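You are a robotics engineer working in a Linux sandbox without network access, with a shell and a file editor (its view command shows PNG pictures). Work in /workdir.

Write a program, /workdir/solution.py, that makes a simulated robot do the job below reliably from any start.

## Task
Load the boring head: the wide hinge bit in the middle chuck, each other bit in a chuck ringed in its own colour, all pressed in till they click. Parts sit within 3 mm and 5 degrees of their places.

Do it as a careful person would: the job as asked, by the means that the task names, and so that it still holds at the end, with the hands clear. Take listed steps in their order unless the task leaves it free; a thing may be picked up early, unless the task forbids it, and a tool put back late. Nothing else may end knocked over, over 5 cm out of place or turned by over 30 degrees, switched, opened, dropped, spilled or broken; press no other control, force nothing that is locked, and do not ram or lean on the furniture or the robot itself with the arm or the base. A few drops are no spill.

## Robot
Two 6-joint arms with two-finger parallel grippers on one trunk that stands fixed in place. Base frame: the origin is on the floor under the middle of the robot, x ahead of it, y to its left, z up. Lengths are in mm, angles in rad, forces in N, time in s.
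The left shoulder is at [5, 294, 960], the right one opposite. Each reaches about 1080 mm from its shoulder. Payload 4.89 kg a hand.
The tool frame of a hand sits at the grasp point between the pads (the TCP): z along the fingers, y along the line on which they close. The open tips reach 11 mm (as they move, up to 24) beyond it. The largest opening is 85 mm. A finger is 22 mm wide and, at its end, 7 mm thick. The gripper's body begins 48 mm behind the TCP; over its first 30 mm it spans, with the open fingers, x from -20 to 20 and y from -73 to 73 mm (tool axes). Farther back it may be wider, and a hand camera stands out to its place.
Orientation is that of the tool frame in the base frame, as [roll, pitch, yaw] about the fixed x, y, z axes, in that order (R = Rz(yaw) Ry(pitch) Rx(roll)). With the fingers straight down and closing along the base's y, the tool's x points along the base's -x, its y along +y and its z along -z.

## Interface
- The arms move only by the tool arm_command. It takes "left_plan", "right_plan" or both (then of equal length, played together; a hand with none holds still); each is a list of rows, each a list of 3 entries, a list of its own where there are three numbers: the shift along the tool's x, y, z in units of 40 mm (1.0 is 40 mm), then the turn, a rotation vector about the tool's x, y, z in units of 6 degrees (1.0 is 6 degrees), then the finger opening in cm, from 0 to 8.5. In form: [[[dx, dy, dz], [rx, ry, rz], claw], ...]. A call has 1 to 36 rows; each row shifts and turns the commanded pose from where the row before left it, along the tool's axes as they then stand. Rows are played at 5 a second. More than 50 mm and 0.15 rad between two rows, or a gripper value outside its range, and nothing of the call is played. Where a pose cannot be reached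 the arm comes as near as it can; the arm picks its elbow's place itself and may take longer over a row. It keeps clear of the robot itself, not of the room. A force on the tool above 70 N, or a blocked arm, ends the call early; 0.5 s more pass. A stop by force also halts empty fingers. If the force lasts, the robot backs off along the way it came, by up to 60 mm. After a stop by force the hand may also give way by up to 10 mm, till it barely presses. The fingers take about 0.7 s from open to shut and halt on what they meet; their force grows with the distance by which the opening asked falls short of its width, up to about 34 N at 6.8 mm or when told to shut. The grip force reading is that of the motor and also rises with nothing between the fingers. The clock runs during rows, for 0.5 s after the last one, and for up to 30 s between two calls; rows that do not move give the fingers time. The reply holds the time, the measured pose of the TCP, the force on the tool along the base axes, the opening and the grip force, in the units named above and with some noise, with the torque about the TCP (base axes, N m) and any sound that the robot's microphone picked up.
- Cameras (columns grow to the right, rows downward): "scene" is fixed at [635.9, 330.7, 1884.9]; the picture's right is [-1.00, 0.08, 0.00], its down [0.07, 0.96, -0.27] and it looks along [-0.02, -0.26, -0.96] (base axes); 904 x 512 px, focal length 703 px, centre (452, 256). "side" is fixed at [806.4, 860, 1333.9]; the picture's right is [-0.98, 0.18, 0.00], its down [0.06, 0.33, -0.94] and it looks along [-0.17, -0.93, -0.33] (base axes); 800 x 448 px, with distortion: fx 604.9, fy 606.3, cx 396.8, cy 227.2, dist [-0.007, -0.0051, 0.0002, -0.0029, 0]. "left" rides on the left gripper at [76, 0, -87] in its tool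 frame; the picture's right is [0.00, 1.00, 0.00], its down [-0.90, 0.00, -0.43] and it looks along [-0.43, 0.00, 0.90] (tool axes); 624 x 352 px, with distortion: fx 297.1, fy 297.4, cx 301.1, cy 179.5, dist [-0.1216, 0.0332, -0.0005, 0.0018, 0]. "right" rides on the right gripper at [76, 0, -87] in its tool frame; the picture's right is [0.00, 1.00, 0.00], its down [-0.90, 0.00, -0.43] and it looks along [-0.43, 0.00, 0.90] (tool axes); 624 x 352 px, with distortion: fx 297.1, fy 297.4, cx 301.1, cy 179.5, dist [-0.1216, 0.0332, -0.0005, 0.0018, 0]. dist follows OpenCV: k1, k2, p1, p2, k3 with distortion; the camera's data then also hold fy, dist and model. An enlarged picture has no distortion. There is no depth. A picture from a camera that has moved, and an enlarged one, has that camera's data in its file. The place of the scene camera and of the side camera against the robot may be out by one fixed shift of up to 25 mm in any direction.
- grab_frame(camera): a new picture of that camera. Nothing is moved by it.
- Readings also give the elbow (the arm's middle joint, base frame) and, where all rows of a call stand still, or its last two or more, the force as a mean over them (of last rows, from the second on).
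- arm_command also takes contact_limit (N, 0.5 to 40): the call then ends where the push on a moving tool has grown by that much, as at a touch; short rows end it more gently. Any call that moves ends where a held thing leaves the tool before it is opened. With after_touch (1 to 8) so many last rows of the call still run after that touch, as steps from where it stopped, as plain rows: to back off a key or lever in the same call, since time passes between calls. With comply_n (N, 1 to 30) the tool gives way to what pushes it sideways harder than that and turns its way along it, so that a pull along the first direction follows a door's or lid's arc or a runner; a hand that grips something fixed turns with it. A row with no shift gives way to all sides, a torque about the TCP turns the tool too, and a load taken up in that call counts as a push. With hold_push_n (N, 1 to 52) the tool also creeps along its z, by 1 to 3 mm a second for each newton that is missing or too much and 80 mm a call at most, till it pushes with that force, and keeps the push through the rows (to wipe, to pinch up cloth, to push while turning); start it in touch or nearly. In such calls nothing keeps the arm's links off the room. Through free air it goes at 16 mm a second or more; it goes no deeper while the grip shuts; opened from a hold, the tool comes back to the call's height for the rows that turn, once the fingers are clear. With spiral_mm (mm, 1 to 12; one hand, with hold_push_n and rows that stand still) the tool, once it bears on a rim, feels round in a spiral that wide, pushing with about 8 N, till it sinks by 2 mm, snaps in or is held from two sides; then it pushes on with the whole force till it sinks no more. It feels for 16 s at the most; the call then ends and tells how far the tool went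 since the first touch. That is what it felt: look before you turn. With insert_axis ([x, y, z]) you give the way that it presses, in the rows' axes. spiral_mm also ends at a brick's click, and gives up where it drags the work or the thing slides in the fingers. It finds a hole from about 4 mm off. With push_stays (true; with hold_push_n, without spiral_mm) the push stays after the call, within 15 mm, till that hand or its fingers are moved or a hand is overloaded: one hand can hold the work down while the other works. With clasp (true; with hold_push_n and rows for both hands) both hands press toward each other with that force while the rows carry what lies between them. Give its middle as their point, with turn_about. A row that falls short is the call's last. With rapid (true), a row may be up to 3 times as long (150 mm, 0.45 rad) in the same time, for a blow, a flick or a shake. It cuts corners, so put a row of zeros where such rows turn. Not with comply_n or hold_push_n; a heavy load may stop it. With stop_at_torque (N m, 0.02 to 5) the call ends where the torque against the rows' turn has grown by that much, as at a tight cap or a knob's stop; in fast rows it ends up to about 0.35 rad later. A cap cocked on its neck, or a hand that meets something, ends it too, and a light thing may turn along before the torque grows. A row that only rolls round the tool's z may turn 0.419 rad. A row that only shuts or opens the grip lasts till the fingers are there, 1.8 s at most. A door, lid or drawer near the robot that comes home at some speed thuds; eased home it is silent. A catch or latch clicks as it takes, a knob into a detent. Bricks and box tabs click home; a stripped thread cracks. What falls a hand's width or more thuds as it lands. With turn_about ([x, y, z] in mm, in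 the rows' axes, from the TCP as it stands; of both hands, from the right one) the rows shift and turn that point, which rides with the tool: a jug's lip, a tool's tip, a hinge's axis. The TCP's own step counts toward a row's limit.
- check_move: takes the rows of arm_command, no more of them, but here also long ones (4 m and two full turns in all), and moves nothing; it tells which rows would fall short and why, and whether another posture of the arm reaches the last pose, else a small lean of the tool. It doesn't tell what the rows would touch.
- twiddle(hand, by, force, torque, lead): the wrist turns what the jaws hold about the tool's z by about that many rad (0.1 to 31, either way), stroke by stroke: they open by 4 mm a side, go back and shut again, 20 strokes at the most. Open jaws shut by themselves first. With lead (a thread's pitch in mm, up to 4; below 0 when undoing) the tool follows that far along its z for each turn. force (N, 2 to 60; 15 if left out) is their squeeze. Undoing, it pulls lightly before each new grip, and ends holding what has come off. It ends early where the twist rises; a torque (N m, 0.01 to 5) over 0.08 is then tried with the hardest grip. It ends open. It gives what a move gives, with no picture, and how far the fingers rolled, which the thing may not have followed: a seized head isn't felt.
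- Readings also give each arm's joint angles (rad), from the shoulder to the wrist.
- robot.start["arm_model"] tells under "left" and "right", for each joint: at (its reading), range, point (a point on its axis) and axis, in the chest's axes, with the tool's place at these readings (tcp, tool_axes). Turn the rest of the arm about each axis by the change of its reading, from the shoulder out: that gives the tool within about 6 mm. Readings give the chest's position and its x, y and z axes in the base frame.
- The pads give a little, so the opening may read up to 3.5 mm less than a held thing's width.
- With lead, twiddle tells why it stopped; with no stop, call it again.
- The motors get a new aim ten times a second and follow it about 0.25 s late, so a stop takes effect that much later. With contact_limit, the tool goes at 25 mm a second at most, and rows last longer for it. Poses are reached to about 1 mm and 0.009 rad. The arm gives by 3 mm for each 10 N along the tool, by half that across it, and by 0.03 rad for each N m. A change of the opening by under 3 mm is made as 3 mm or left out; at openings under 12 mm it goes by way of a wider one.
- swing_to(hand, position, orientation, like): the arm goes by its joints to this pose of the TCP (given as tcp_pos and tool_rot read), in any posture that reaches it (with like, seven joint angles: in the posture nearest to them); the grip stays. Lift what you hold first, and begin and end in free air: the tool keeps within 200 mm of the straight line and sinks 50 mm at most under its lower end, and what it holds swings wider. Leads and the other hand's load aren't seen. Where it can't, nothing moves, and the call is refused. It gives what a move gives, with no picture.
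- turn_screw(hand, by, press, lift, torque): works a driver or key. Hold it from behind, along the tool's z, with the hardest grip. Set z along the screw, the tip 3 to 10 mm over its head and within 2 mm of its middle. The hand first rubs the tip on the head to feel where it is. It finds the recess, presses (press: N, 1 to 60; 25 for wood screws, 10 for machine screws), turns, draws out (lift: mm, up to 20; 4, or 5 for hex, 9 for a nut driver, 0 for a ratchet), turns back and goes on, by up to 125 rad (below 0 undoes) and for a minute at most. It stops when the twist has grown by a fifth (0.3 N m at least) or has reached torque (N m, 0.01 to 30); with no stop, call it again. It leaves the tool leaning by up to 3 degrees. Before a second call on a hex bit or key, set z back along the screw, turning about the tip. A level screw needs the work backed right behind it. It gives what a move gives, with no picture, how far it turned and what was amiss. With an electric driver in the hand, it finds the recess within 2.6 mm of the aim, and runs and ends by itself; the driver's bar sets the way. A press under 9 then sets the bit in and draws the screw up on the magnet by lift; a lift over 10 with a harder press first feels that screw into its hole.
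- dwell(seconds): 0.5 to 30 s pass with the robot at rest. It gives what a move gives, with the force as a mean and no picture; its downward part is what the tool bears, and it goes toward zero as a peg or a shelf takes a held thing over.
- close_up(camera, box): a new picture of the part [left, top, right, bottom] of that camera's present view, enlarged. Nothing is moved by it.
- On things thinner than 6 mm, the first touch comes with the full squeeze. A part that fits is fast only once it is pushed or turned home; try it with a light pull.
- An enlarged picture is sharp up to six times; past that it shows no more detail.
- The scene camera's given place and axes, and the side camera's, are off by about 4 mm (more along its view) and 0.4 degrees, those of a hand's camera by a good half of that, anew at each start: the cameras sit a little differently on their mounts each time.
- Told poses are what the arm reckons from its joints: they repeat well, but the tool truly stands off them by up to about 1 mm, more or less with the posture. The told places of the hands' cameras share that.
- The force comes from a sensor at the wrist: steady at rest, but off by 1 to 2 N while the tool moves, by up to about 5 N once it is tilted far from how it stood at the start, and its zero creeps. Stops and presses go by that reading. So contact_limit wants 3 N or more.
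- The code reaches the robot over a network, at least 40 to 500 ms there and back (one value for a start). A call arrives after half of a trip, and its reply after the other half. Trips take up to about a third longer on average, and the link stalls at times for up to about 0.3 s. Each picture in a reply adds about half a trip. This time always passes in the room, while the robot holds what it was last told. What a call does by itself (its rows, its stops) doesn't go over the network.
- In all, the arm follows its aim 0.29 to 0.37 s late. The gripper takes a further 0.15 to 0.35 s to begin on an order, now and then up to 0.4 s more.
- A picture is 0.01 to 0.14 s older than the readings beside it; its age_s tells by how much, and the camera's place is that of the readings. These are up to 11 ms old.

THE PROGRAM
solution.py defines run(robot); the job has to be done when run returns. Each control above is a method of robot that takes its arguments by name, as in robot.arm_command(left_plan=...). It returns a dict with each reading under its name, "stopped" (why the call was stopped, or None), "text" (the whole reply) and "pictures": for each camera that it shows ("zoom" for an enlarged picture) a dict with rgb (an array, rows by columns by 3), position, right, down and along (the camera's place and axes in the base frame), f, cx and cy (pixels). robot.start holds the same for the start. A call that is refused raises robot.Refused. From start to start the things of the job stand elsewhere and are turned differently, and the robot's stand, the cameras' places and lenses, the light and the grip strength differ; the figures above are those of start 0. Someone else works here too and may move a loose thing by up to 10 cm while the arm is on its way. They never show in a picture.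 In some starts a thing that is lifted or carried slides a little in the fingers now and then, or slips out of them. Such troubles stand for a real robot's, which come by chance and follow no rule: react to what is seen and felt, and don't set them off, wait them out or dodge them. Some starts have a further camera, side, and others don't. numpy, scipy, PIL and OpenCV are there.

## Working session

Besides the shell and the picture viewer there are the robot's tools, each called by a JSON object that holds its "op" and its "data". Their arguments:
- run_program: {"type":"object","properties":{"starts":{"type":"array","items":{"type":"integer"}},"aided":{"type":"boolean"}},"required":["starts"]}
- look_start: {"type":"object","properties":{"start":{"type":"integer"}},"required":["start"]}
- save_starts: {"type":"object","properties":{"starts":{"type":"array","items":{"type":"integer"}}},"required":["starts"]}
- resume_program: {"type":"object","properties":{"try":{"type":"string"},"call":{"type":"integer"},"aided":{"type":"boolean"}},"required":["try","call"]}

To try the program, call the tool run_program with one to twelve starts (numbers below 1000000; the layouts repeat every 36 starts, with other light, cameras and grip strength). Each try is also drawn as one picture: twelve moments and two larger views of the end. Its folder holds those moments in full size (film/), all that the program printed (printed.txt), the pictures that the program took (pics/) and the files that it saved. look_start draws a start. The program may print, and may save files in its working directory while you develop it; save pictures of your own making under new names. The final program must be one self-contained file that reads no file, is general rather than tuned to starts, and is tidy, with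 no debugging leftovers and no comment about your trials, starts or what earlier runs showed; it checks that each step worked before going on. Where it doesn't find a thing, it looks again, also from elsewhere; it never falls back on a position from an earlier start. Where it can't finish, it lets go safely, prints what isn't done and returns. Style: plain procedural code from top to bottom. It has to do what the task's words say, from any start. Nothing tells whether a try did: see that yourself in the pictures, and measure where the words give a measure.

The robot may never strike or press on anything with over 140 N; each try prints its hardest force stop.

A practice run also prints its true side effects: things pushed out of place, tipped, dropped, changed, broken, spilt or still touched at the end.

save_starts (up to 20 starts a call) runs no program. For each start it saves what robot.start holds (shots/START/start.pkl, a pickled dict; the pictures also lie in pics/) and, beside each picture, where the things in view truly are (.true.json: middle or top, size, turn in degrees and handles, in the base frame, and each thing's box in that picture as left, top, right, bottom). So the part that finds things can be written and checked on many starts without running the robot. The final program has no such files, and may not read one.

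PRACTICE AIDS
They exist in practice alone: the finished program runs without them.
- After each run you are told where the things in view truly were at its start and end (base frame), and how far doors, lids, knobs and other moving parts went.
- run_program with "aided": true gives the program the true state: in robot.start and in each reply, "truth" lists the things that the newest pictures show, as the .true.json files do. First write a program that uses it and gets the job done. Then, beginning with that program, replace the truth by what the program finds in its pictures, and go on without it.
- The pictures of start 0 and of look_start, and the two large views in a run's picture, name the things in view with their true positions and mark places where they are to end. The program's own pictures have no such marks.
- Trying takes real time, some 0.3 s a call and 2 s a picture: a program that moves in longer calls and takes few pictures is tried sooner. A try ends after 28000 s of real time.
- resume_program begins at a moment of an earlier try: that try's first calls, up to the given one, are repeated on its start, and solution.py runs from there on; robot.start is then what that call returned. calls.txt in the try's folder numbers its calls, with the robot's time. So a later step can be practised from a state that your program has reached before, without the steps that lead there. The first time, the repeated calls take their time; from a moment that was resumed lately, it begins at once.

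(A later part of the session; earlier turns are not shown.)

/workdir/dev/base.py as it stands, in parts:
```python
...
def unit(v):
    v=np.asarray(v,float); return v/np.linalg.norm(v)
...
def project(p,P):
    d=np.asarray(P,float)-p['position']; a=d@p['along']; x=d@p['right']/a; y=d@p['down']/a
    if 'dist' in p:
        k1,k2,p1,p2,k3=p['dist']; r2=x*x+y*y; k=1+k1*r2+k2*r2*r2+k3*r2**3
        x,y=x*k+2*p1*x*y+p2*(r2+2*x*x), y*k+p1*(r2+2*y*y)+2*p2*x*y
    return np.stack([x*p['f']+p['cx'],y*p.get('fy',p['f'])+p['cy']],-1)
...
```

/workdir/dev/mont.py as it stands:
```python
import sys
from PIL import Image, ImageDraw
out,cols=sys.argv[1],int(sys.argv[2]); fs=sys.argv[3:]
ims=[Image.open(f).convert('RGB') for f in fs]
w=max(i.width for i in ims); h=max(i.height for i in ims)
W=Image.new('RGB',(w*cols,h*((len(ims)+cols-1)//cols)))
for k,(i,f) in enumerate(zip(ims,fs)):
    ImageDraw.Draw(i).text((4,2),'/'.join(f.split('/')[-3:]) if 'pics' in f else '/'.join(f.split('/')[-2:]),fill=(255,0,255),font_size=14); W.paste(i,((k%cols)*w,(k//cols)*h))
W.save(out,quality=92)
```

{"op": "run_program", "data": {"starts": [0], "aided": true}}

```text
start 0: the program ran to its end; ended at 103 s after 68 calls; force stops 0; side effects: none; picture: runs/007_start0/film.png
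truly, at the start (base frame, mm): red dowel bit middle [831.0, 120.0, 949.0], turned -39.0 degrees; black dowel bit middle [745.0, 12.0, 949.0], turned -39.0 degrees; red dowel bit middle [802.0, 84.0, 949.0], turned -39.0 degrees; hinge bit middle [911.0, 268.0, 912.0], turned 102.0 degrees; red dowel bit middle [716.0, -24.0, 949.0], turned -39.0 degrees; black dowel bit middle [859.0, 156.0, 949.0], turned -39.0 degrees; red dowel bit middle [773.0, 48.0, 949.0], turned -39.0 degrees
truly, at the end (base frame, mm): red dowel bit middle [831.0, 120.0, 949.0], turned -39.0 degrees; black dowel bit middle [901.0, 38.0, 1007.0], turned -33.0 degrees; red dowel bit middle [833.0, -30.0, 1007.0], turned -36.0 degrees; hinge bit middle [911.0, 268.0, 912.0], turned 102.0 degrees; red dowel bit middle [923.0, 61.0, 1007.0], turned -34.0 degrees; black dowel bit middle [859.0, 156.0, 949.0], turned -39.0 degrees; red dowel bit middle [878.0, 16.0, 1007.0], turned -36.0 degrees; bit block middle [802.0, 84.0, 915.0], turned -129.0 degrees; yellow parts tray middle [955.0, -78.0, 917.0], turned 45.0 degrees; bench dog middle [964.0, -162.0, 898.0], turned -45.0 degrees; bench dog middle [896.0, -230.0, 898.0], turned -45.0 degrees; brass knob middle [1046.0, -205.0, 918.0], turned 161.0 degrees; blue parts tray middle [1071.0, -180.0, 917.0], turned 45.0 degrees; brass knob middle [1096.0, -155.0, 918.0], turned -35.0 degrees; walnut peg middle [1107.0, 53.0, 905.0], turned 43.0 degrees; walnut peg middle [1131.0, 78.0, 905.0], turned 43.0 degrees
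| mean force: [-0.05, -1.05, 0.48] | torque: [0.11, 0.06, 0.07] | gripper_width: 8.1 | finger_force: 34.1
go [ 795.5   77.5 1007.8]
    time_s: 86.4 | tcp_pos: [795.6, 77.7, 1008.2] | tool_rot: [3.142, 0.661, -2.358] | force: [0.9, -1.5, -0.3] | torque: [0.19, 0.12, 0.12] | gripper_width: 8.1 | finger_force: 33.4
go [ 795.5   77.5 1072.8]
    time_s: 87.7 | tcp_pos: [795.3, 77.7, 1072.5] | tool_rot: [3.142, 0.661, -2.358] | force: [0.8, -1.1, -0.5] | torque: [0.16, 0.12, 0.11] | gripper_width: 8.1 | finger_force: 34.0
go [ 823.9  -36.3 1072.8]
    time_s: 89.3 | tcp_pos: [823.5, -36.4, 1073.5] | tool_rot: [3.141, 0.663, -2.358] | force: [0.8, -0.6, 0.1] | torque: [0.05, 0.14, 0.08] | gripper_width: 8.1 | finger_force: 33.8
go [ 823.9  -36.3 1057.8]
    time_s: 90.5 | tcp_pos: [823.6, -36.3, 1058.6] | tool_rot: [3.141, 0.663, -2.358] | force: [0.5, -1.1, -0.1] | torque: [0.13, 0.09, 0.1] | gripper_width: 8.1 | finger_force: 33.8
      truth [('black', [901.0, 38.0, 1007.0], 0), ('red d', [830.0, -30.0, 1030.0], 0), ('red d', [923.0, 61.0, 1007.0], 0), ('red d', [878.0, 16.0, 1007.0], 1)]
    time_s: 97.8 | tcp_pos: [826.5, -36.2, 1034.6] | tool_rot: [3.136, 0.688, -2.356] | force: [-2.9, -1.8, 1.5] | mean force: [-0.17, -1.24, 8.15] | torque: [0.16, 0.22, 0.14] | gripper_width: 8.1 | finger_force: 33.5 | the right tool went since the first touch: [2.9, -0.1, -20.4] | heard: snap | stopped in row 5 (right hand): it sank and bears again, or is held from two sides; the commanded pose is now the measured one
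      truth [('black', [901.0, 38.0, 1007.0], 0), ('red d', [833.0, -30.0, 1007.0], 0), ('red d', [923.0, 61.0, 1007.0], 0), ('red d', [878.0, 16.0, 1007.0], 1)]
    time_s: 99.6 | tcp_pos: [826.5, -36.2, 1034.6] | tool_rot: [3.136, 0.686, -2.358] | force: [-2.6, -1.2, 1.6] | mean force: [-2.58, -1.2, 1.42] | torque: [0.14, 0.21, 0.12] | gripper_width: 8.1 | finger_force: 33.8
    time_s: 101.5 | tcp_pos: [826.6, -36.4, 1034.4] | tool_rot: [3.136, 0.686, -2.358] | force: [0.2, -1.4, 0.8] | mean force: [-0.12, -1.38, 0.88] | torque: [0.13, 0.07, 0.11] | gripper_width: 35.7 | finger_force: 0.0
      truth [('black', [901.0, 38.0, 1007.0], 0), ('red d', [833.0, -30.0, 1007.0], 0), ('red d', [923.0, 61.0, 1007.0], 0), ('red d', [878.0, 16.0, 1007.0], 1)]
go [ 826.6  -36.4 1094.4]
    time_s: 103.0 | tcp_pos: [826.7, -36.3, 1093.2] | tool_rot: [3.141, 0.663, -2.354] | force: [0.7, -1.4, 0.7] | torque: [0.15, 0.12, 0.12] | gripper_width: 35.7 | finger_force: 0.0
```

```bash
cd /workdir; R=runs/007_start0; grep -E "touch|truth|stopped" $R/printed.txt | cut -c1-480; python3 dev/mont.py dev/m.jpg 2 $R/b{0,1,2,3}s.png; python3 dev/mont.py dev/m2.jpg 2 $R/b{0,0z,1,1z,2,2z,3,3z}.png
```

```text
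      truth [('red d', [926.0, 63.0, 1030.0], 0)]
    time_s: 22.9 | tcp_pos: [915.4, 53.6, 1013.0] | tool_rot: [-3.129, 0.691, -2.355] | force: [-2.3, -2.1, 2.4] | mean force: [0.42, -1.63, 8.12] | torque: [0.12, 0.13, 0.09] | gripper_width: 17.7 | finger_force: 33.6 | the right tool went since the first touch: [-2.6, -1.6, -21.0] | heard: snap | stopped in row 5 (right hand): it sank and bears again, or is held from two sides; the commanded pose is now the measured one
      truth [('red d', [923.0, 61.0, 1007.0], 0)]
      truth [('red d', [923.0, 61.0, 1007.0], 0)]
      truth [('black', [899.0, 40.0, 1030.0], 0), ('red d', [923.0, 61.0, 1007.0], 0)]
    time_s: 48.4 | tcp_pos: [893.1, 30.7, 1012.1] | tool_rot: [3.136, 0.703, -2.358] | force: [-2.2, -0.7, 1.9] | mean force: [0.09, -0.99, 8.12] | torque: [0.15, 0.19, 0.11] | gripper_width: 17.7 | finger_force: 34.3 | the right tool went since the first touch: [1.9, -2.3, -21.1] | heard: snap | stopped in row 5 (right hand): it sank and bears again, or is held from two sides; the commanded pose is now the measured one
      truth [('black', [901.0, 38.0, 1007.0], 0), ('red d', [923.0, 61.0, 1007.0], 0)]
      truth [('black', [901.0, 38.0, 1007.0], 0), ('red d', [923.0, 61.0, 1007.0], 0)]
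      truth [('black', [901.0, 38.0, 1007.0], 0), ('red d', [923.0, 61.0, 1007.0], 0), ('red d', [881.0, 17.0, 1030.0], 0)]
    time_s: 73.5 | tcp_pos: [870.6, 9.7, 1034.2] | tool_rot: [-3.124, 0.676, -2.346] | force: [-2.2, -2.4, 1.7] | mean force: [0.28, -1.48, 7.67] | torque: [0.19, 0.2, 0.13] | gripper_width: 8.1 | finger_force: 33.5 | the right tool went since the first touch: [-2.9, -1.2, -20.2] | heard: snap | stopped in row 5 (right hand): it sank and bears again, or is held from two sides; the commanded pose is now the measured one
      truth [('black', [901.0, 38.0, 1007.0], 0), ('red d', [923.0, 61.0, 1007.0], 0), ('red d', [878.0, 16.0, 1007.0], 1)]
      truth [('black', [901.0, 38.0, 1007.0], 0), ('red d', [923.0, 61.0, 1007.0], 0), ('red d', [878.0, 16.0, 1007.0], 1)]
      truth [('black', [901.0, 38.0, 1007.0], 0), ('red d', [830.0, -30.0, 1030.0], 0), ('red d', [923.0, 61.0, 1007.0], 0), ('red d', [878.0, 16.0, 1007.0], 1)]
    time_s: 97.8 | tcp_pos: [826.5, -36.2, 1034.6] | tool_rot: [3.136, 0.688, -2.356] | force: [-2.9, -1.8, 1.5] | mean force: [-0.17, -1.24, 8.15] | torque: [0.16, 0.22, 0.14] | gripper_width: 8.1 | finger_force: 33.5 | the right tool went since the first touch: [2.9, -0.1, -20.4] | heard: snap | stopped in row 5 (right hand): it sank and bears again, or is held from two sides; the commanded pose is now the measured one
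      truth [('black', [901.0, 38.0, 1007.0], 0), ('red d', [833.0, -30.0, 1007.0], 0), ('red d', [923.0, 61.0, 1007.0], 0), ('red d', [878.0, 16.0, 1007.0], 1)]
      truth [('black', [901.0, 38.0, 1007.0], 0), ('red d', [833.0, -30.0, 1007.0], 0), ('red d', [923.0, 61.0, 1007.0], 0), ('red d', [878.0, 16.0, 1007.0], 1)]
```

View /workdir/dev/m2.jpg

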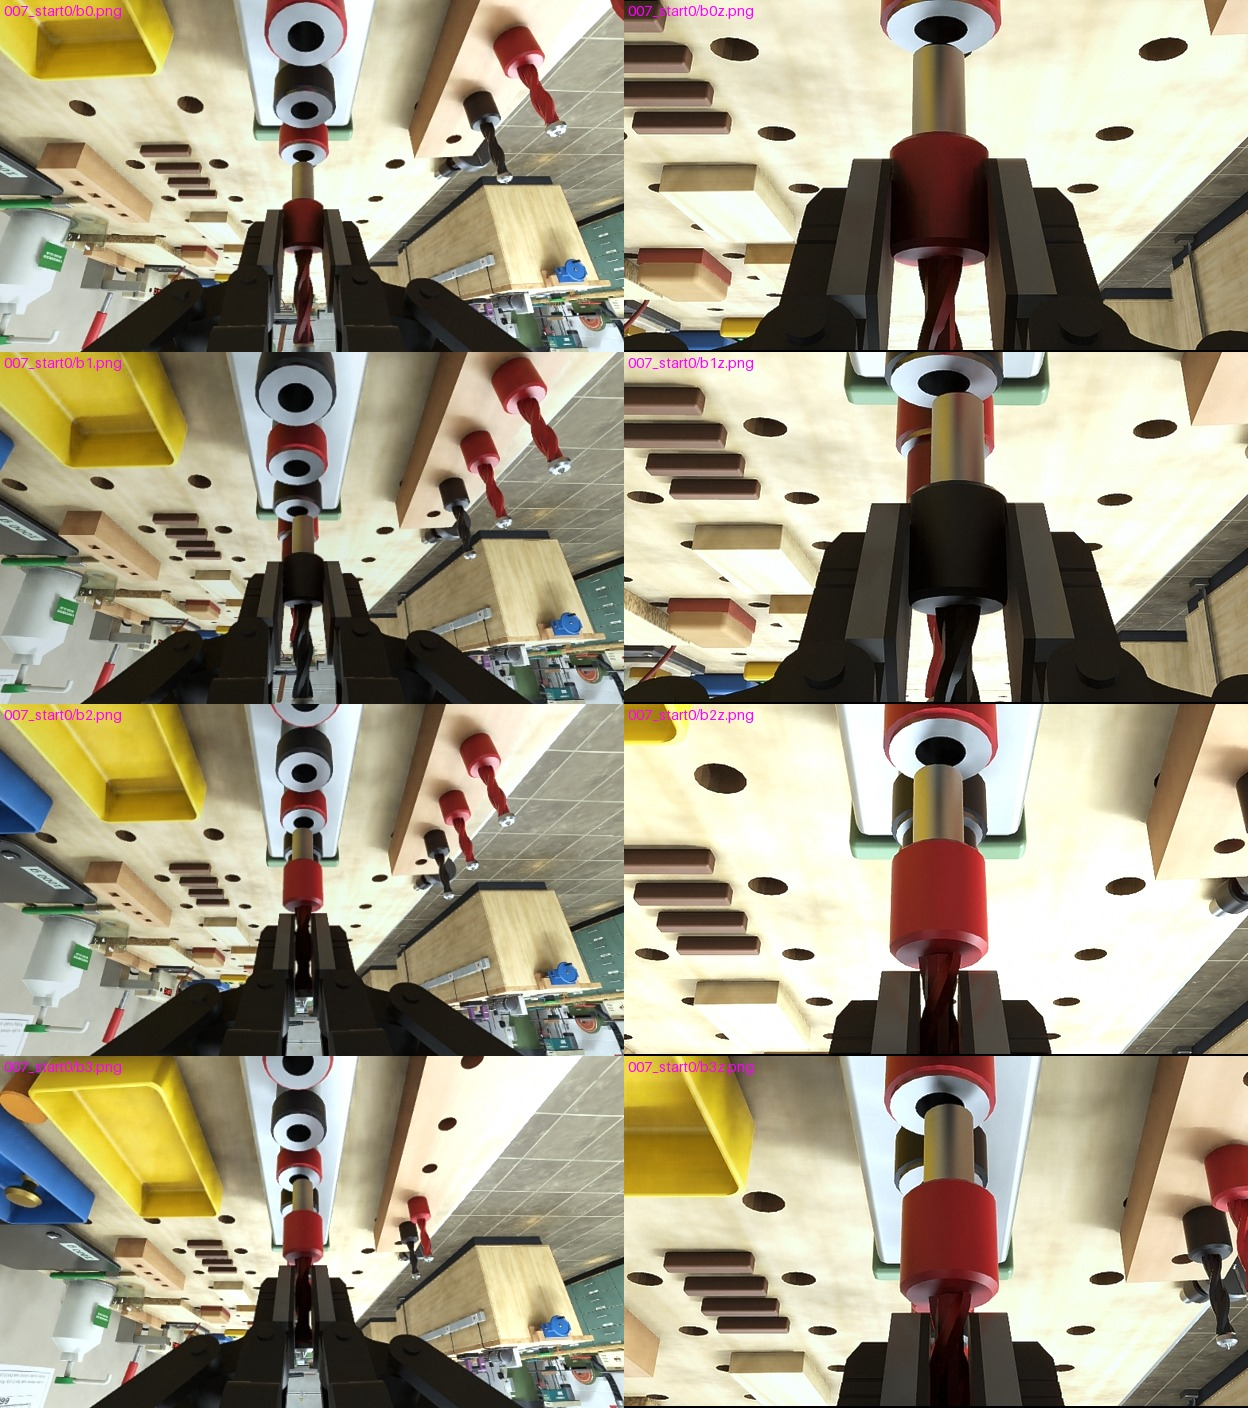

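View /workdir/dev/m.jpg

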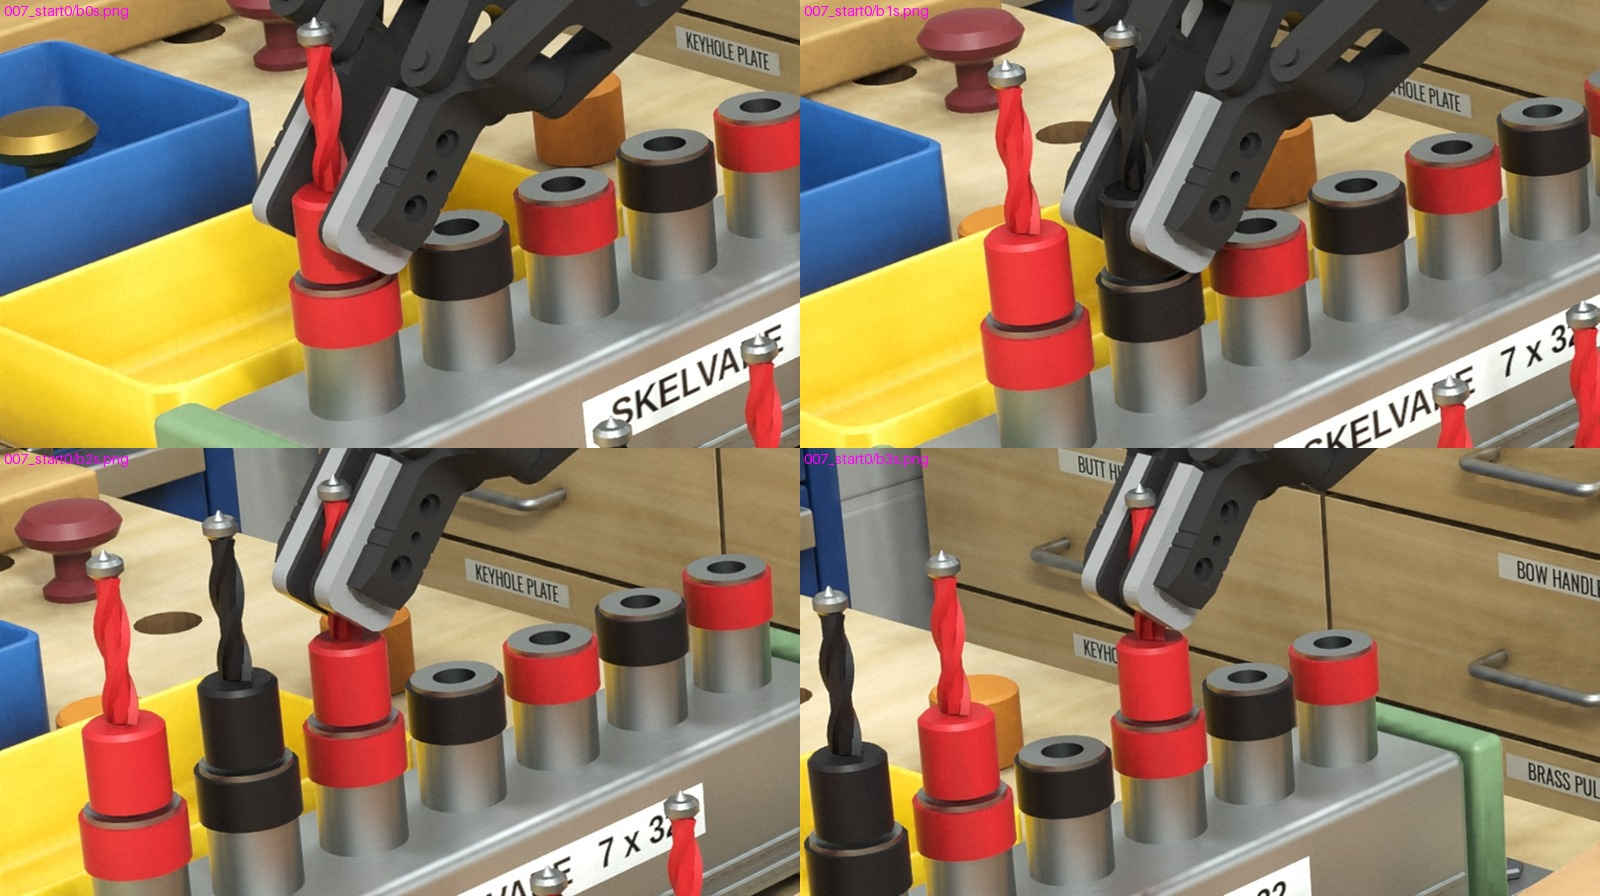

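```bash
cd /workdir; cat > dev/t3.py <<'E'
import sys; sys.path.insert(0,'dev')
from base import *
from PIL import Image, ImageDraw
def plane(p,o,a,b,ra,rb,s,name,grid=5):
    A,B=np.meshgrid(np.arange(*ra,1/s),np.arange(*rb,1/s))
    uv=project(p,o+A[...,None]*a+B[...,None]*b).astype('f4')
    im=Image.fromarray(cv2.remap(p['rgb'],uv[...,0],uv[...,1],cv2.INTER_CUBIC)); d=ImageDraw.Draw(im,'RGBA')
    for k in range(ra[0],ra[1],grid): d.line([((k-ra[0])*s,0),((k-ra[0])*s,9999)],fill=(0,0,255,70)); d.text(((k-ra[0])*s,20),str(k),fill=(0,0,255))
    for k in range(rb[0],rb[1],grid): d.line([(0,(k-rb[0])*s),(9999,(k-rb[0])*s)],fill=(0,0,255,70)); d.text((0,(k-rb[0])*s),str(k),fill=(0,0,255))
    im.save(name)
L=lambda f:pickle.load(open(f,'rb'))
p=L('runs/004_start0/l3z.pkl')
def hit(p,uv,z):
    d=p['along']+p['right']*(uv[0]-p['cx'])/p['f']+p['down']*(uv[1]-p['cy'])/p['f']; return p['position']+d*(z-p['position'][2])/d[2]
o=hit(p,(535,150),904.8); t=hit(p,(74,195),918.4); print(o,t,np.linalg.norm(t-o),(o+t)/2)
a=unit(t-o); b=unit(np.cross(a,p['position']-o))
plane(p,o,a,b,(-5,85),(-25,25),10,'dev/p1.png')
p=L('runs/007_start0/b3s.pkl')
o=hit(p,(150,612),1046); a=np.array([0,0,1.]);o=o-a*79; b=unit(np.cross(a,p['position']-o)); print(o)
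plane(p,o,a,b,(-5,85),(-25,25),10,'dev/p2.png')
p=L('runs/004_start0/sc1.pkl'); 
c=hit(p,(440,245),987); print(c); u=unit([1,1,0]); v=unit([-1,1,0])
for z in (957,904):
    plane(p,c+[0,0,z-987],u,-v,(-180,180),(-60,60),5,'dev/p3_%d.png'%z,10)
p=L('runs/004_start0/l2.pkl'); c=np.array([855.9,-7.1,987])
plane(p,c+v*25,u,np.array([0,0,-1.]),(-180,180),(-20,100),5,'dev/p4.png',10)
E
python3 dev/t3.py; python3 dev/mont.py dev/m.jpg 2 dev/p1.png dev/p2.png; python3 dev/mont.py dev/m2.jpg 1 dev/p3_957.png dev/p3_904.png dev/p4.png
```

```text
[939.10373702 298.4644245  904.8       ] [881.78909983 239.95509943 918.4       ] 83.02571142118647 [910.44641843 269.20976196 911.6       ]
[873.19694045 258.51502201 967.        ]
[873.58269877  -7.93622605 987.        ]
```

View /workdir/dev/m.jpg

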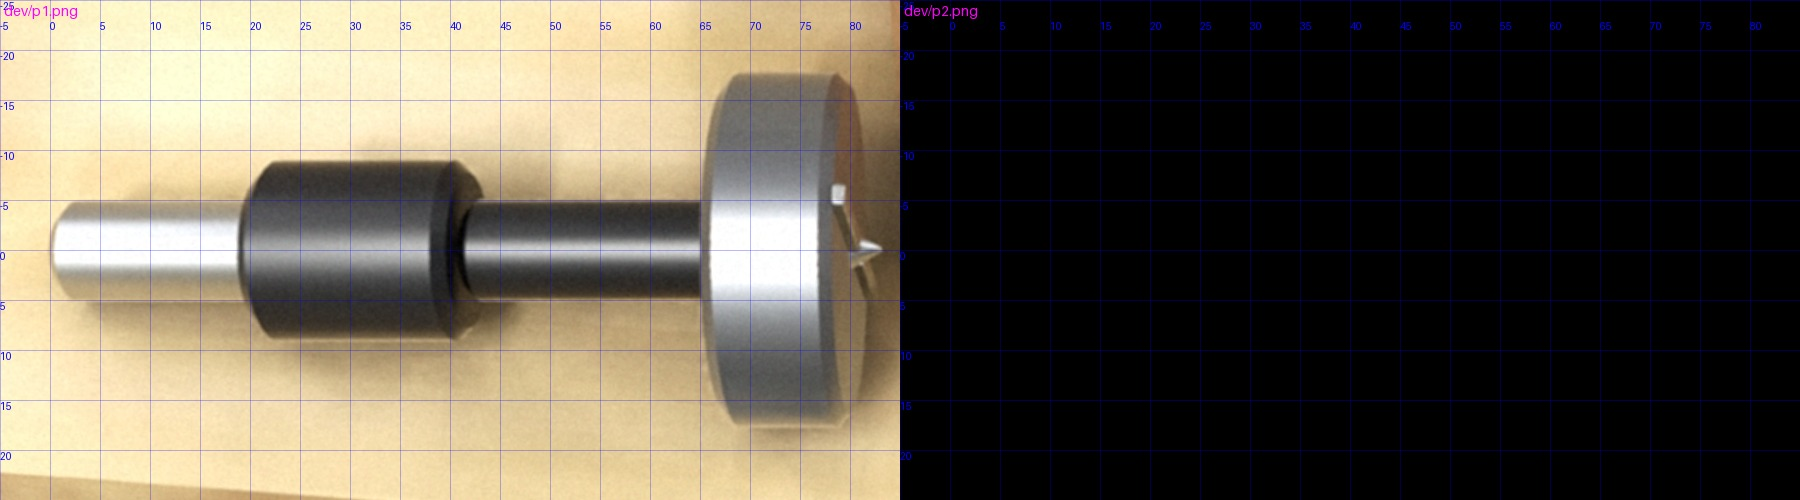

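View /workdir/dev/m2.jpg

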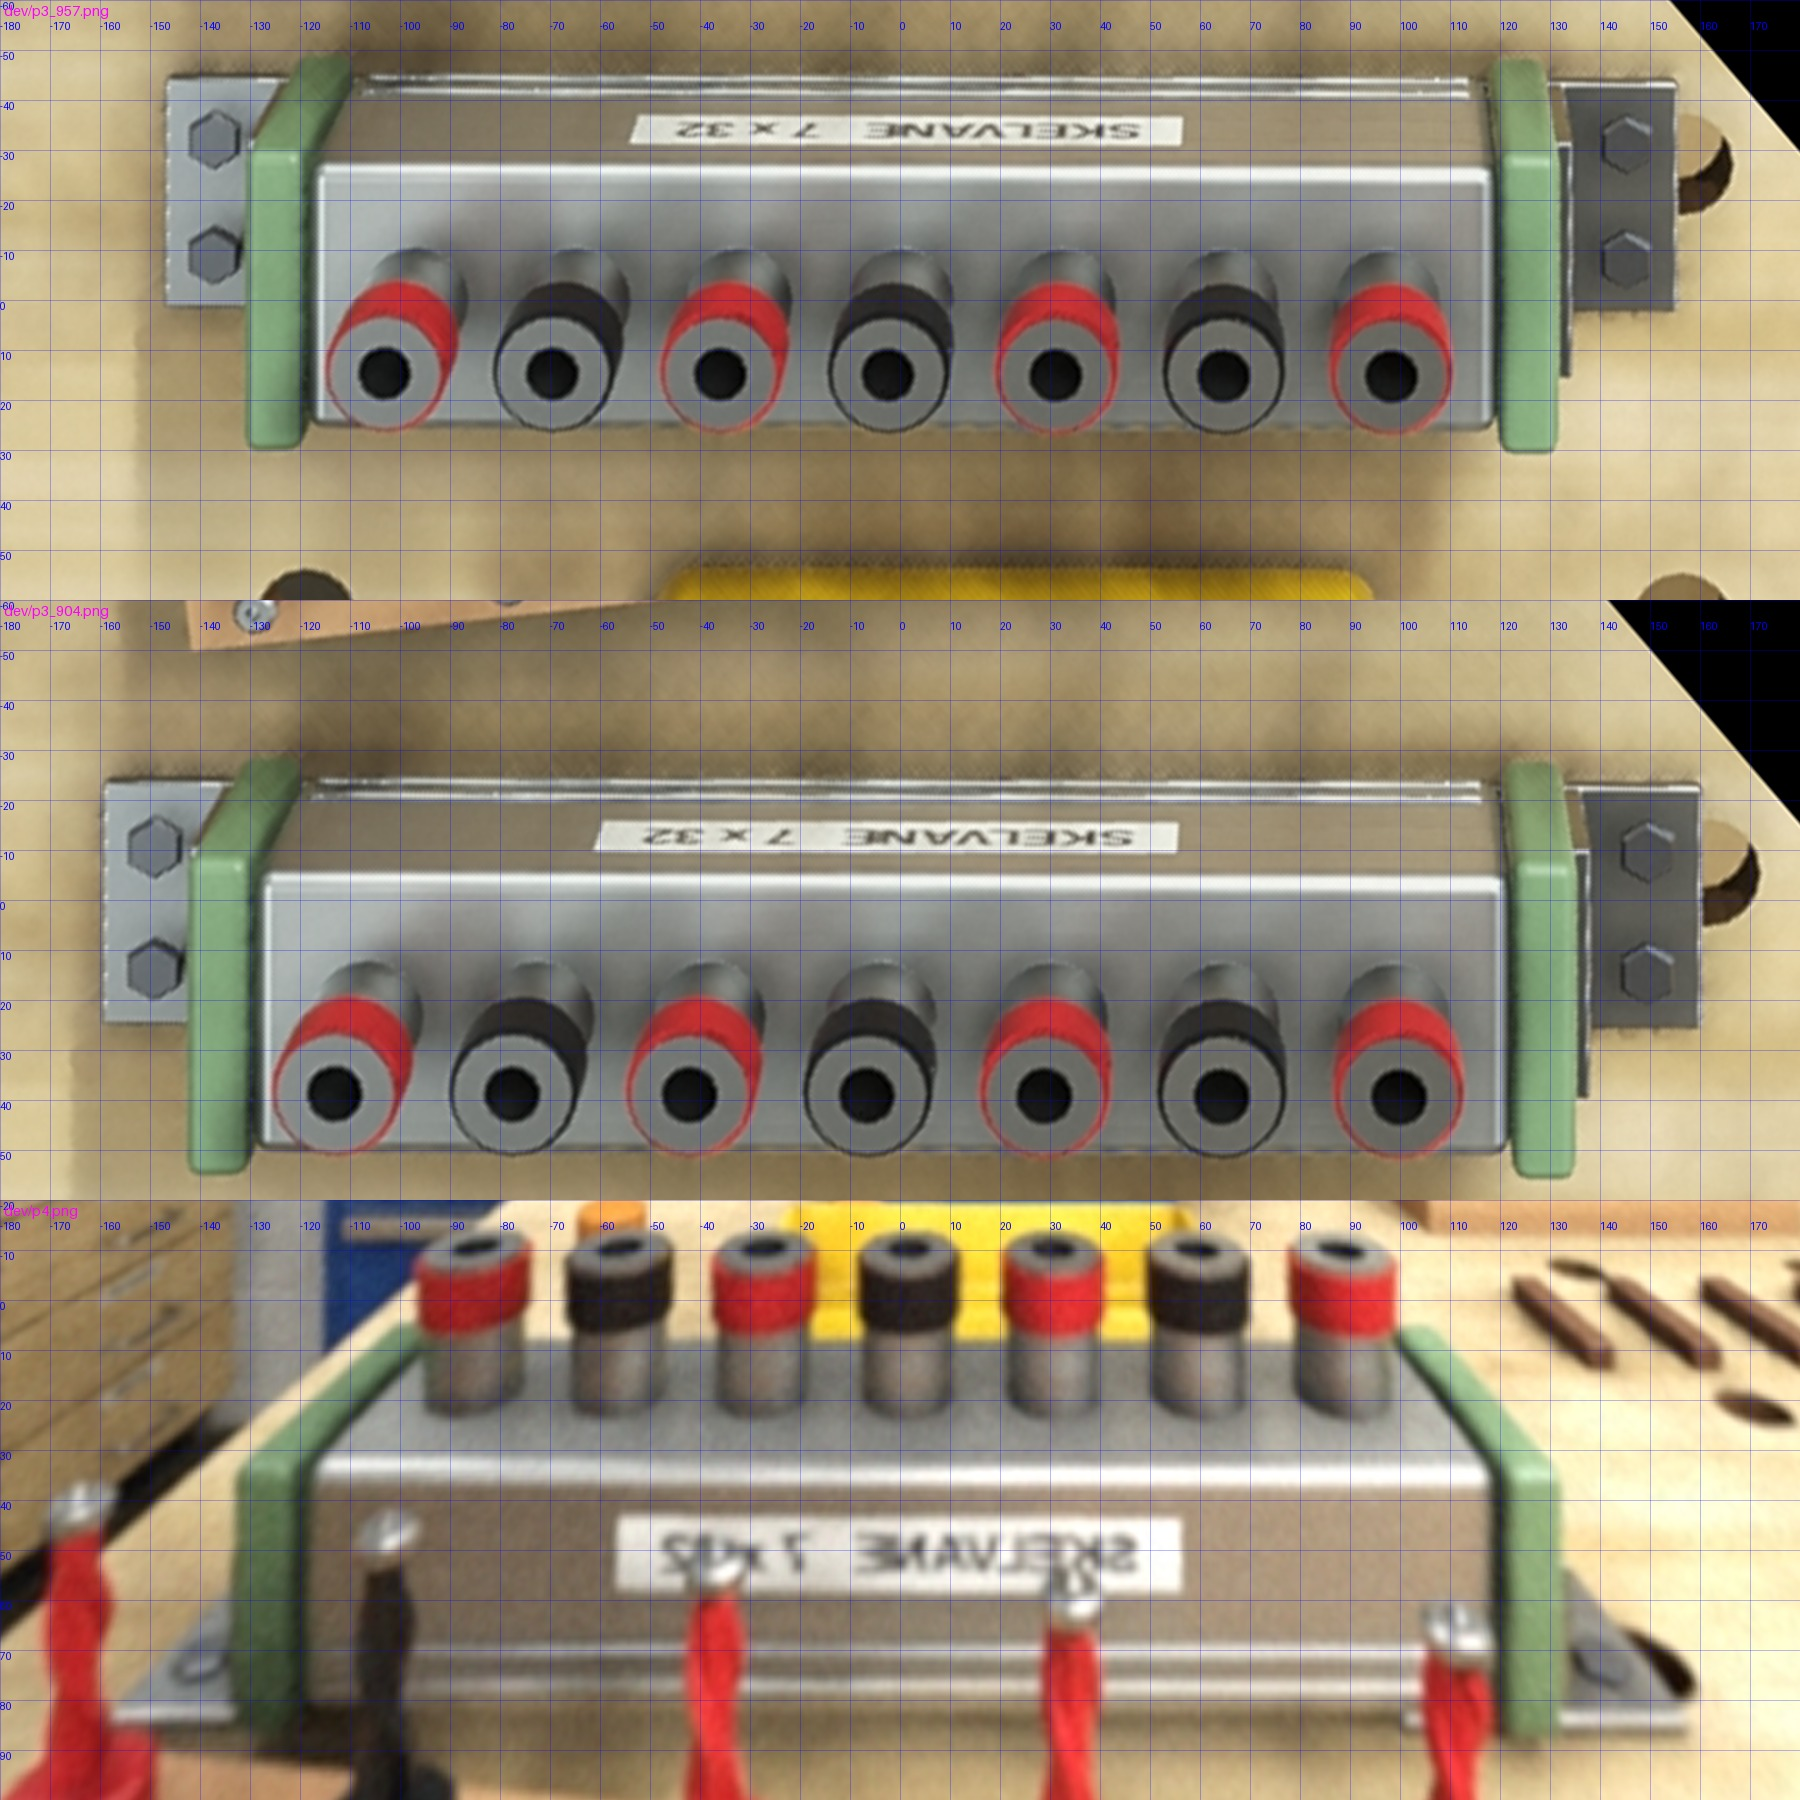

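```bash
cd /workdir; mkdir -p src; cat > src/10_head.py <<'E'
"""Load the boring head: the hinge bit in the middle chuck, each dowel bit in a chuck of its colour.

Lengths are in mm, angles in rad unless they pass through np.radians. A pose is (position, rotation
matrix). The place of a bit is (foot, axis): the end of its shank and the way from there to its tip.
"""
from types import SimpleNamespace

import cv2
import numpy as np
from scipy import ndimage
from scipy.spatial.transform import Rotation

UP = np.array([0.0, 0.0, 1.0])
HANDS = ("left", "right")

# The parts. A bit is a stack of cylinders (from, to, radius), counted from the end of its shank.
BENCH_GUESS = 900.0
CHUCKS, CHUCK_PITCH, CHUCK_HEIGHT = 7, 32.0, 87.0
SLOTS, SLOT_PITCH, RACK_HEIGHT = 7, 46.0, 30.0
SHANK = 20.0
DOWEL = ((0, 20, 5.0), (20, 40, 9.0), (40, 76, 3.6), (76, 79, 4.0))
HINGE = ((0, 20, 5.0), (20, 40, 9.0), (40, 66, 5.0), (66, 78, 17.5))
SHAPE = {"red": DOWEL, "black": DOWEL, "hinge": HINGE}


# ---------------------------------------------------------------- geometry

def unit(v):
    v = np.asarray(v, float)
    return v / np.maximum(np.linalg.norm(v, axis=-1, keepdims=True), 1e-9)


def level(angle):
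    """The level unit vector with this heading."""
    return np.stack([np.cos(angle), np.sin(angle), np.zeros_like(angle, float)], -1)


def turn(vector):
    return Rotation.from_rotvec(vector).as_matrix()


def row_of(middle, heading, count, pitch):
    return middle + np.outer((np.arange(count) - (count - 1) / 2) * pitch, level(heading))


def tip_reach(opening):
    """How far the finger tips stand beyond the TCP at this opening."""
    return np.sqrt(57.15 ** 2 - (opening / 2 - 5.5) ** 2) - 32.75

E
cat > src/30_vision.py <<'E'

# ---------------------------------------------------------------- pictures

def project(pic, points):
    """Pixel places of points; those behind the camera land far outside the picture."""
    d = np.asarray(points, float) - pic["position"]
    depth = np.maximum(d @ pic["along"], 1e-3)
    x, y = np.clip(d @ pic["right"] / depth, -1.6, 1.6), np.clip(d @ pic["down"] / depth, -1.6, 1.6)
    if "dist" in pic:
        k1, k2, p1, p2, k3 = pic["dist"]
        r2 = x * x + y * y
        k = 1 + r2 * (k1 + r2 * (k2 + r2 * k3))
        x, y = (x * k + 2 * p1 * x * y + p2 * (r2 + 2 * x * x),
                y * k + 2 * p2 * x * y + p1 * (r2 + 2 * y * y))
    return np.stack([x * pic["f"] + pic["cx"] - 0.5, y * pic.get("fy", pic["f"]) + pic["cy"] - 0.5], -1)


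def in_picture(pic, pixels, border=1):
    return ((pixels >= border) & (pixels < np.array(pic["rgb"].shape[1::-1]) - 1 - border)).all(-1)


def sample(image, pixels):
    pixels = np.asarray(pixels, np.float32)
    return cv2.remap(image, pixels[..., 0], pixels[..., 1], cv2.INTER_LINEAR, borderMode=cv2.BORDER_REPLICATE)


def pixels_per_mm(pic, point):
    return pic["f"] / np.linalg.norm(point - pic["position"])


def grid(middle, half, z):
    """The points of a level square at 1 mm steps; the first index runs along x."""
    steps = np.arange(-half, half + 1.0)
    return np.stack(np.broadcast_arrays(middle[0] + steps[:, None], middle[1] + steps[None, :], z), -1)


def top_view(pic, points):
    """The picture's colours at the points of a grid, and which of these it shows."""
    middle = points[len(points) // 2, len(points) // 2]
    image = cv2.GaussianBlur(pic["rgb"].astype(np.float32), (0, 0), max(0.3, 0.4 * pixels_per_mm(pic, middle)))
    pixels = project(pic, points)
    return sample(image, pixels), in_picture(pic, pixels)


def disc(radius):
    steps = np.arange(-int(radius), int(radius) + 1)
    return (np.hypot(steps[:, None], steps[None, :]) <= radius).astype(np.uint8)


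def disc_mean(image, radius):
    return cv2.filter2D(image.astype(np.float32), -1, disc(radius) / disc(radius).sum())


def shifted(image, offset):
    """The image read at this offset from each of its places."""
    matrix = np.float32([[1, 0, -offset[1]], [0, 1, -offset[0]]])
    return cv2.warpAffine(image, matrix, image.shape[::-1], flags=cv2.INTER_NEAREST)


def ring_values(image, radius):
    return np.array([shifted(image, radius * level(a)) for a in np.radians(np.arange(0, 360, 30))])


def redness(rgb):
    return (rgb[..., 0] - rgb[..., 1:].max(-1)) / (rgb[..., 0] + 25)


def wood_level(rgb, shown):
    """The brightness of the bench's wood in the green channel."""
    wood = shown & (rgb[..., 0] > 1.12 * rgb[..., 2]) & (redness(rgb) < 0.25)
    return float(np.percentile(rgb[..., 1][wood], 70)) if wood.sum() > 200 else 200.0


def dimness(rgb, wood):
    """1 on red or black paint and in holes, 0 on wood."""
    return np.clip((0.58 - rgb[..., 1] / wood) / 0.25, 0, 1).astype(np.float32)


def best_row(response, points, count, pitch):
    """Score, middle and heading of the row of evenly spaced peaks in a response over a grid."""
    response = cv2.GaussianBlur(cv2.dilate(response.astype(np.float32), disc(2)), (0, 0), 1.2)
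    best = (-np.inf, None, None)
    for heading in np.radians(np.arange(-90, 90, 1.0)):
        total = sum(shifted(response, p) for p in row_of(np.zeros(3), heading, count, pitch)) / count
        place = np.unravel_index(total.argmax(), total.shape)
        if total[place] > best[0]:
            best = (float(total[place]), points[place], heading)
    return best


def search_head(pic, middle, half, bench):
    """The row of dark bores in their bright chuck faces."""
    points = grid(middle, half, bench + CHUCK_HEIGHT)
    rgb, shown = top_view(pic, points)
    light = np.log(rgb.max(-1) + 12)
    response = np.sort(ring_values(disc_mean(light, 1), 7.5), 0)[1] - disc_mean(light, 3)
    return best_row(np.clip(response, 0, 0.7) / 0.7 * shown, points, CHUCKS, CHUCK_PITCH)


def slot_responses(pic, middle, half, bench):
    """Over a grid on the rack's top: how like a standing bit and how like an empty hole, and how red."""
    top = bench + RACK_HEIGHT
    points = grid(middle, half, top)
    rgb, shown = top_view(pic, points)
    wood = wood_level(rgb, shown)
    dim = dimness(rgb, wood)
    bit, red = 0, 0
    for rise, radius in ((2, 6), (10, 7), (18, 6), (30, 1), (42, 1)):
        layer = top_view(pic, points + rise * UP)[0]
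        bit = bit + disc_mean(dimness(layer, wood), radius) * (0.27 if radius > 1 else 0.095)
        red = red + disc_mean(redness(layer), radius) * (radius > 1) / 3
    bit = bit - 1.2 * np.maximum(ring_values(dim, 13).mean(0) - 0.12, 0)
    light = np.log(rgb[..., 1] + 12)
    hole = (np.sort(ring_values(light, 8.5), 0)[2] - disc_mean(light, 3)) / 0.7
    return points, np.clip(bit, 0, 1) * shown, np.clip(hole, 0, 1) * shown, red


def search_rack(pic, middle, half, bench):
    """The rack's row of slots, each with a standing bit or an empty hole."""
    points, bit, hole, _ = slot_responses(pic, middle, half, bench)
    return best_row(np.maximum(bit, hole), points, SLOTS, SLOT_PITCH)

E
cat > dev/lib.py <<'E'
import glob, pickle, json, time, sys
src=''.join(open(f).read() for f in sorted(glob.glob('/workdir/src/*.py')))
open('/workdir/dev/_all.py','w').write(src)
exec(compile(src,'/workdir/dev/_all.py','exec'))
np.set_printoptions(suppress=True,precision=2,linewidth=200)
L=lambda f:pickle.load(open(f,'rb'))
def truth(s):
    th={}
    for f in glob.glob(f'/workdir/shots/{s}/pics/*.true.json'):
        for t in json.load(open(f))['things']: th[(t['name'],tuple(t['centre']))]=t
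    return list(th.values())
E
cat > dev/t4.py <<'E'
exec(open('/workdir/dev/lib.py').read())
out={}
for s in range(36):
    p=L(f'shots/{s}/start.pkl')['pictures']['scene']; t=time.time()
    h=search_head(p,(780,50),350,900.); r=search_rack(p,h[1],280,900.)
    T=truth(s); B=np.array([x['centre'] for x in T if 'dowel' in x['name']]); B=B[np.argsort(B[:,0])]
    off=B[3]-r[1]
    print(s,'head %.2f'%h[0],h[1],np.degrees(h[2]).round(),'rack %.2f'%r[0],off[:2],(np.degrees(r[2]-np.arctan2(*(B[5]-B[0])[1::-1]))).round(1),'t %.1f'%(time.time()-t),flush=True)
    out[s]=(h,r,off)
pickle.dump(out,open('dev/coarse.pkl','wb'))
E
python3 dev/t4.py
```

```text
0 head 1.00 [874.  -9. 987.] 45.0 rack 0.90 [-18.   2.] 0.5 t 4.0
1 head 1.00 [755. -47. 987.] 45.0 rack 0.96 [-4.  4.] 0.1 t 2.3
2 head 0.99 [748. -54. 987.] 45.0 rack 0.96 [6. 9.] 0.5 t 2.8
3 head 0.99 [675. -34. 987.] 45.0 rack 0.84 [  1. -10.] -0.9 t 3.0
4 head 1.00 [757.  95. 987.] 45.0 rack 0.92 [-8.  1.] 1.2 t 3.2
5 head 1.00 [822.  34. 987.] 45.0 rack 0.78 [-3. -4.] 0.1 t 2.5
6 head 0.99 [791. -20. 987.] 45.0 rack 0.89 [-6. 13.] 0.7 t 3.1
7 head 0.96 [779.  51. 987.] 45.0 rack 0.87 [ 5. 12.] 1.4 t 2.4
8 head 1.00 [663. -43. 987.] 45.0 rack 0.94 [14. -1.] -1.0 t 2.1
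9 head 0.99 [744. -57. 987.] 45.0 rack 0.86 [ 9. 11.] -0.4 t 3.2
10 head 0.99 [723.   0. 987.] 45.0 rack 0.90 [-10.  -6.] 0.9 t 3.0
11 head 0.99 [682. -49. 987.] 45.0 rack 0.91 [-3.  1.] 0.4 t 3.2
12 head 0.99 [701.  -7. 987.] 45.0 rack 0.92 [14.  1.] 1.1 t 3.2
13 head 1.00 [ 831. -120.  987.] 45.0 rack 0.83 [-8.  3.] -1.1 t 2.9
14 head 0.97 [730. -70. 987.] 45.0 rack 0.94 [-15. -12.] 0.0 t 2.5
15 head 0.98 [789.  81. 987.] 45.0 rack 0.95 [ -1. -18.] -0.9 t 2.4
16 head 0.97 [782.   3. 987.] 45.0 rack 0.94 [  3. -12.] -0.4 t 1.9
17 head 0.99 [775. -83. 987.] 45.0 rack 0.94 [10.  5.] -1.1 t 1.3
18 head 1.00 [818.  37. 987.] 45.0 rack 0.98 [ 2. -8.] -0.1 t 1.4
19 head 0.99 [791.  52. 987.] 45.0 rack 0.93 [-3.  8.] -0.3 t 1.3
20 head 1.00 [797.  54. 987.] 45.0 rack 0.90 [-13.   8.] 0.1 t 1.3
21 head 0.97 [789.  41. 987.] 45.0 rack 0.85 [-1. 19.] -0.8 t 1.2
22 head 1.00 [796. -23. 987.] 45.0 rack 0.92 [-11.  12.] -0.1 t 1.2
23 head 0.99 [794.   3. 987.] 45.0 rack 0.93 [ -7. -12.] -0.7 t 1.2
24 head 1.00 [820.  16. 987.] 45.0 rack 0.82 [ 4. 10.] -1.1 t 1.2
25 head 1.00 [784. -77. 987.] 45.0 rack 0.93 [ 0. -3.] 0.8 t 1.2
26 head 1.00 [ 827. -105.  987.] 45.0 rack 0.96 [-4. -7.] 0.3 t 1.3
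27 head 0.99 [784.  57. 987.] 45.0 rack 0.94 [3. 4.] 0.8 t 1.2
28 head 1.00 [ 818. -101.  987.] 45.0 rack 0.97 [  2. -13.] 0.7 t 1.3
29 head 0.99 [798. -91. 987.] 45.0 rack 0.85 [-13.   9.] -0.8 t 1.2
30 head 1.00 [823.   7. 987.] 45.0 rack 0.95 [-2. 20.] -0.4 t 1.3
31 head 1.00 [784.  65. 987.] 45.0 rack 0.94 [ 1. -2.] -0.4 t 1.2
32 head 0.99 [793.  66. 987.] 45.0 rack 0.96 [-8. -1.] 0.6 t 1.2
33 head 0.99 [ 759. -124.  987.] 45.0 rack 0.96 [-11.   9.] -0.1 t 1.2
34 head 0.99 [783.  58. 987.] 45.0 rack 0.98 [0. 5.] -0.3 t 1.2
35 head 1.00 [667. -40. 987.] 45.0 rack 0.88 [10. -2.] -0.7 t 1.2
```

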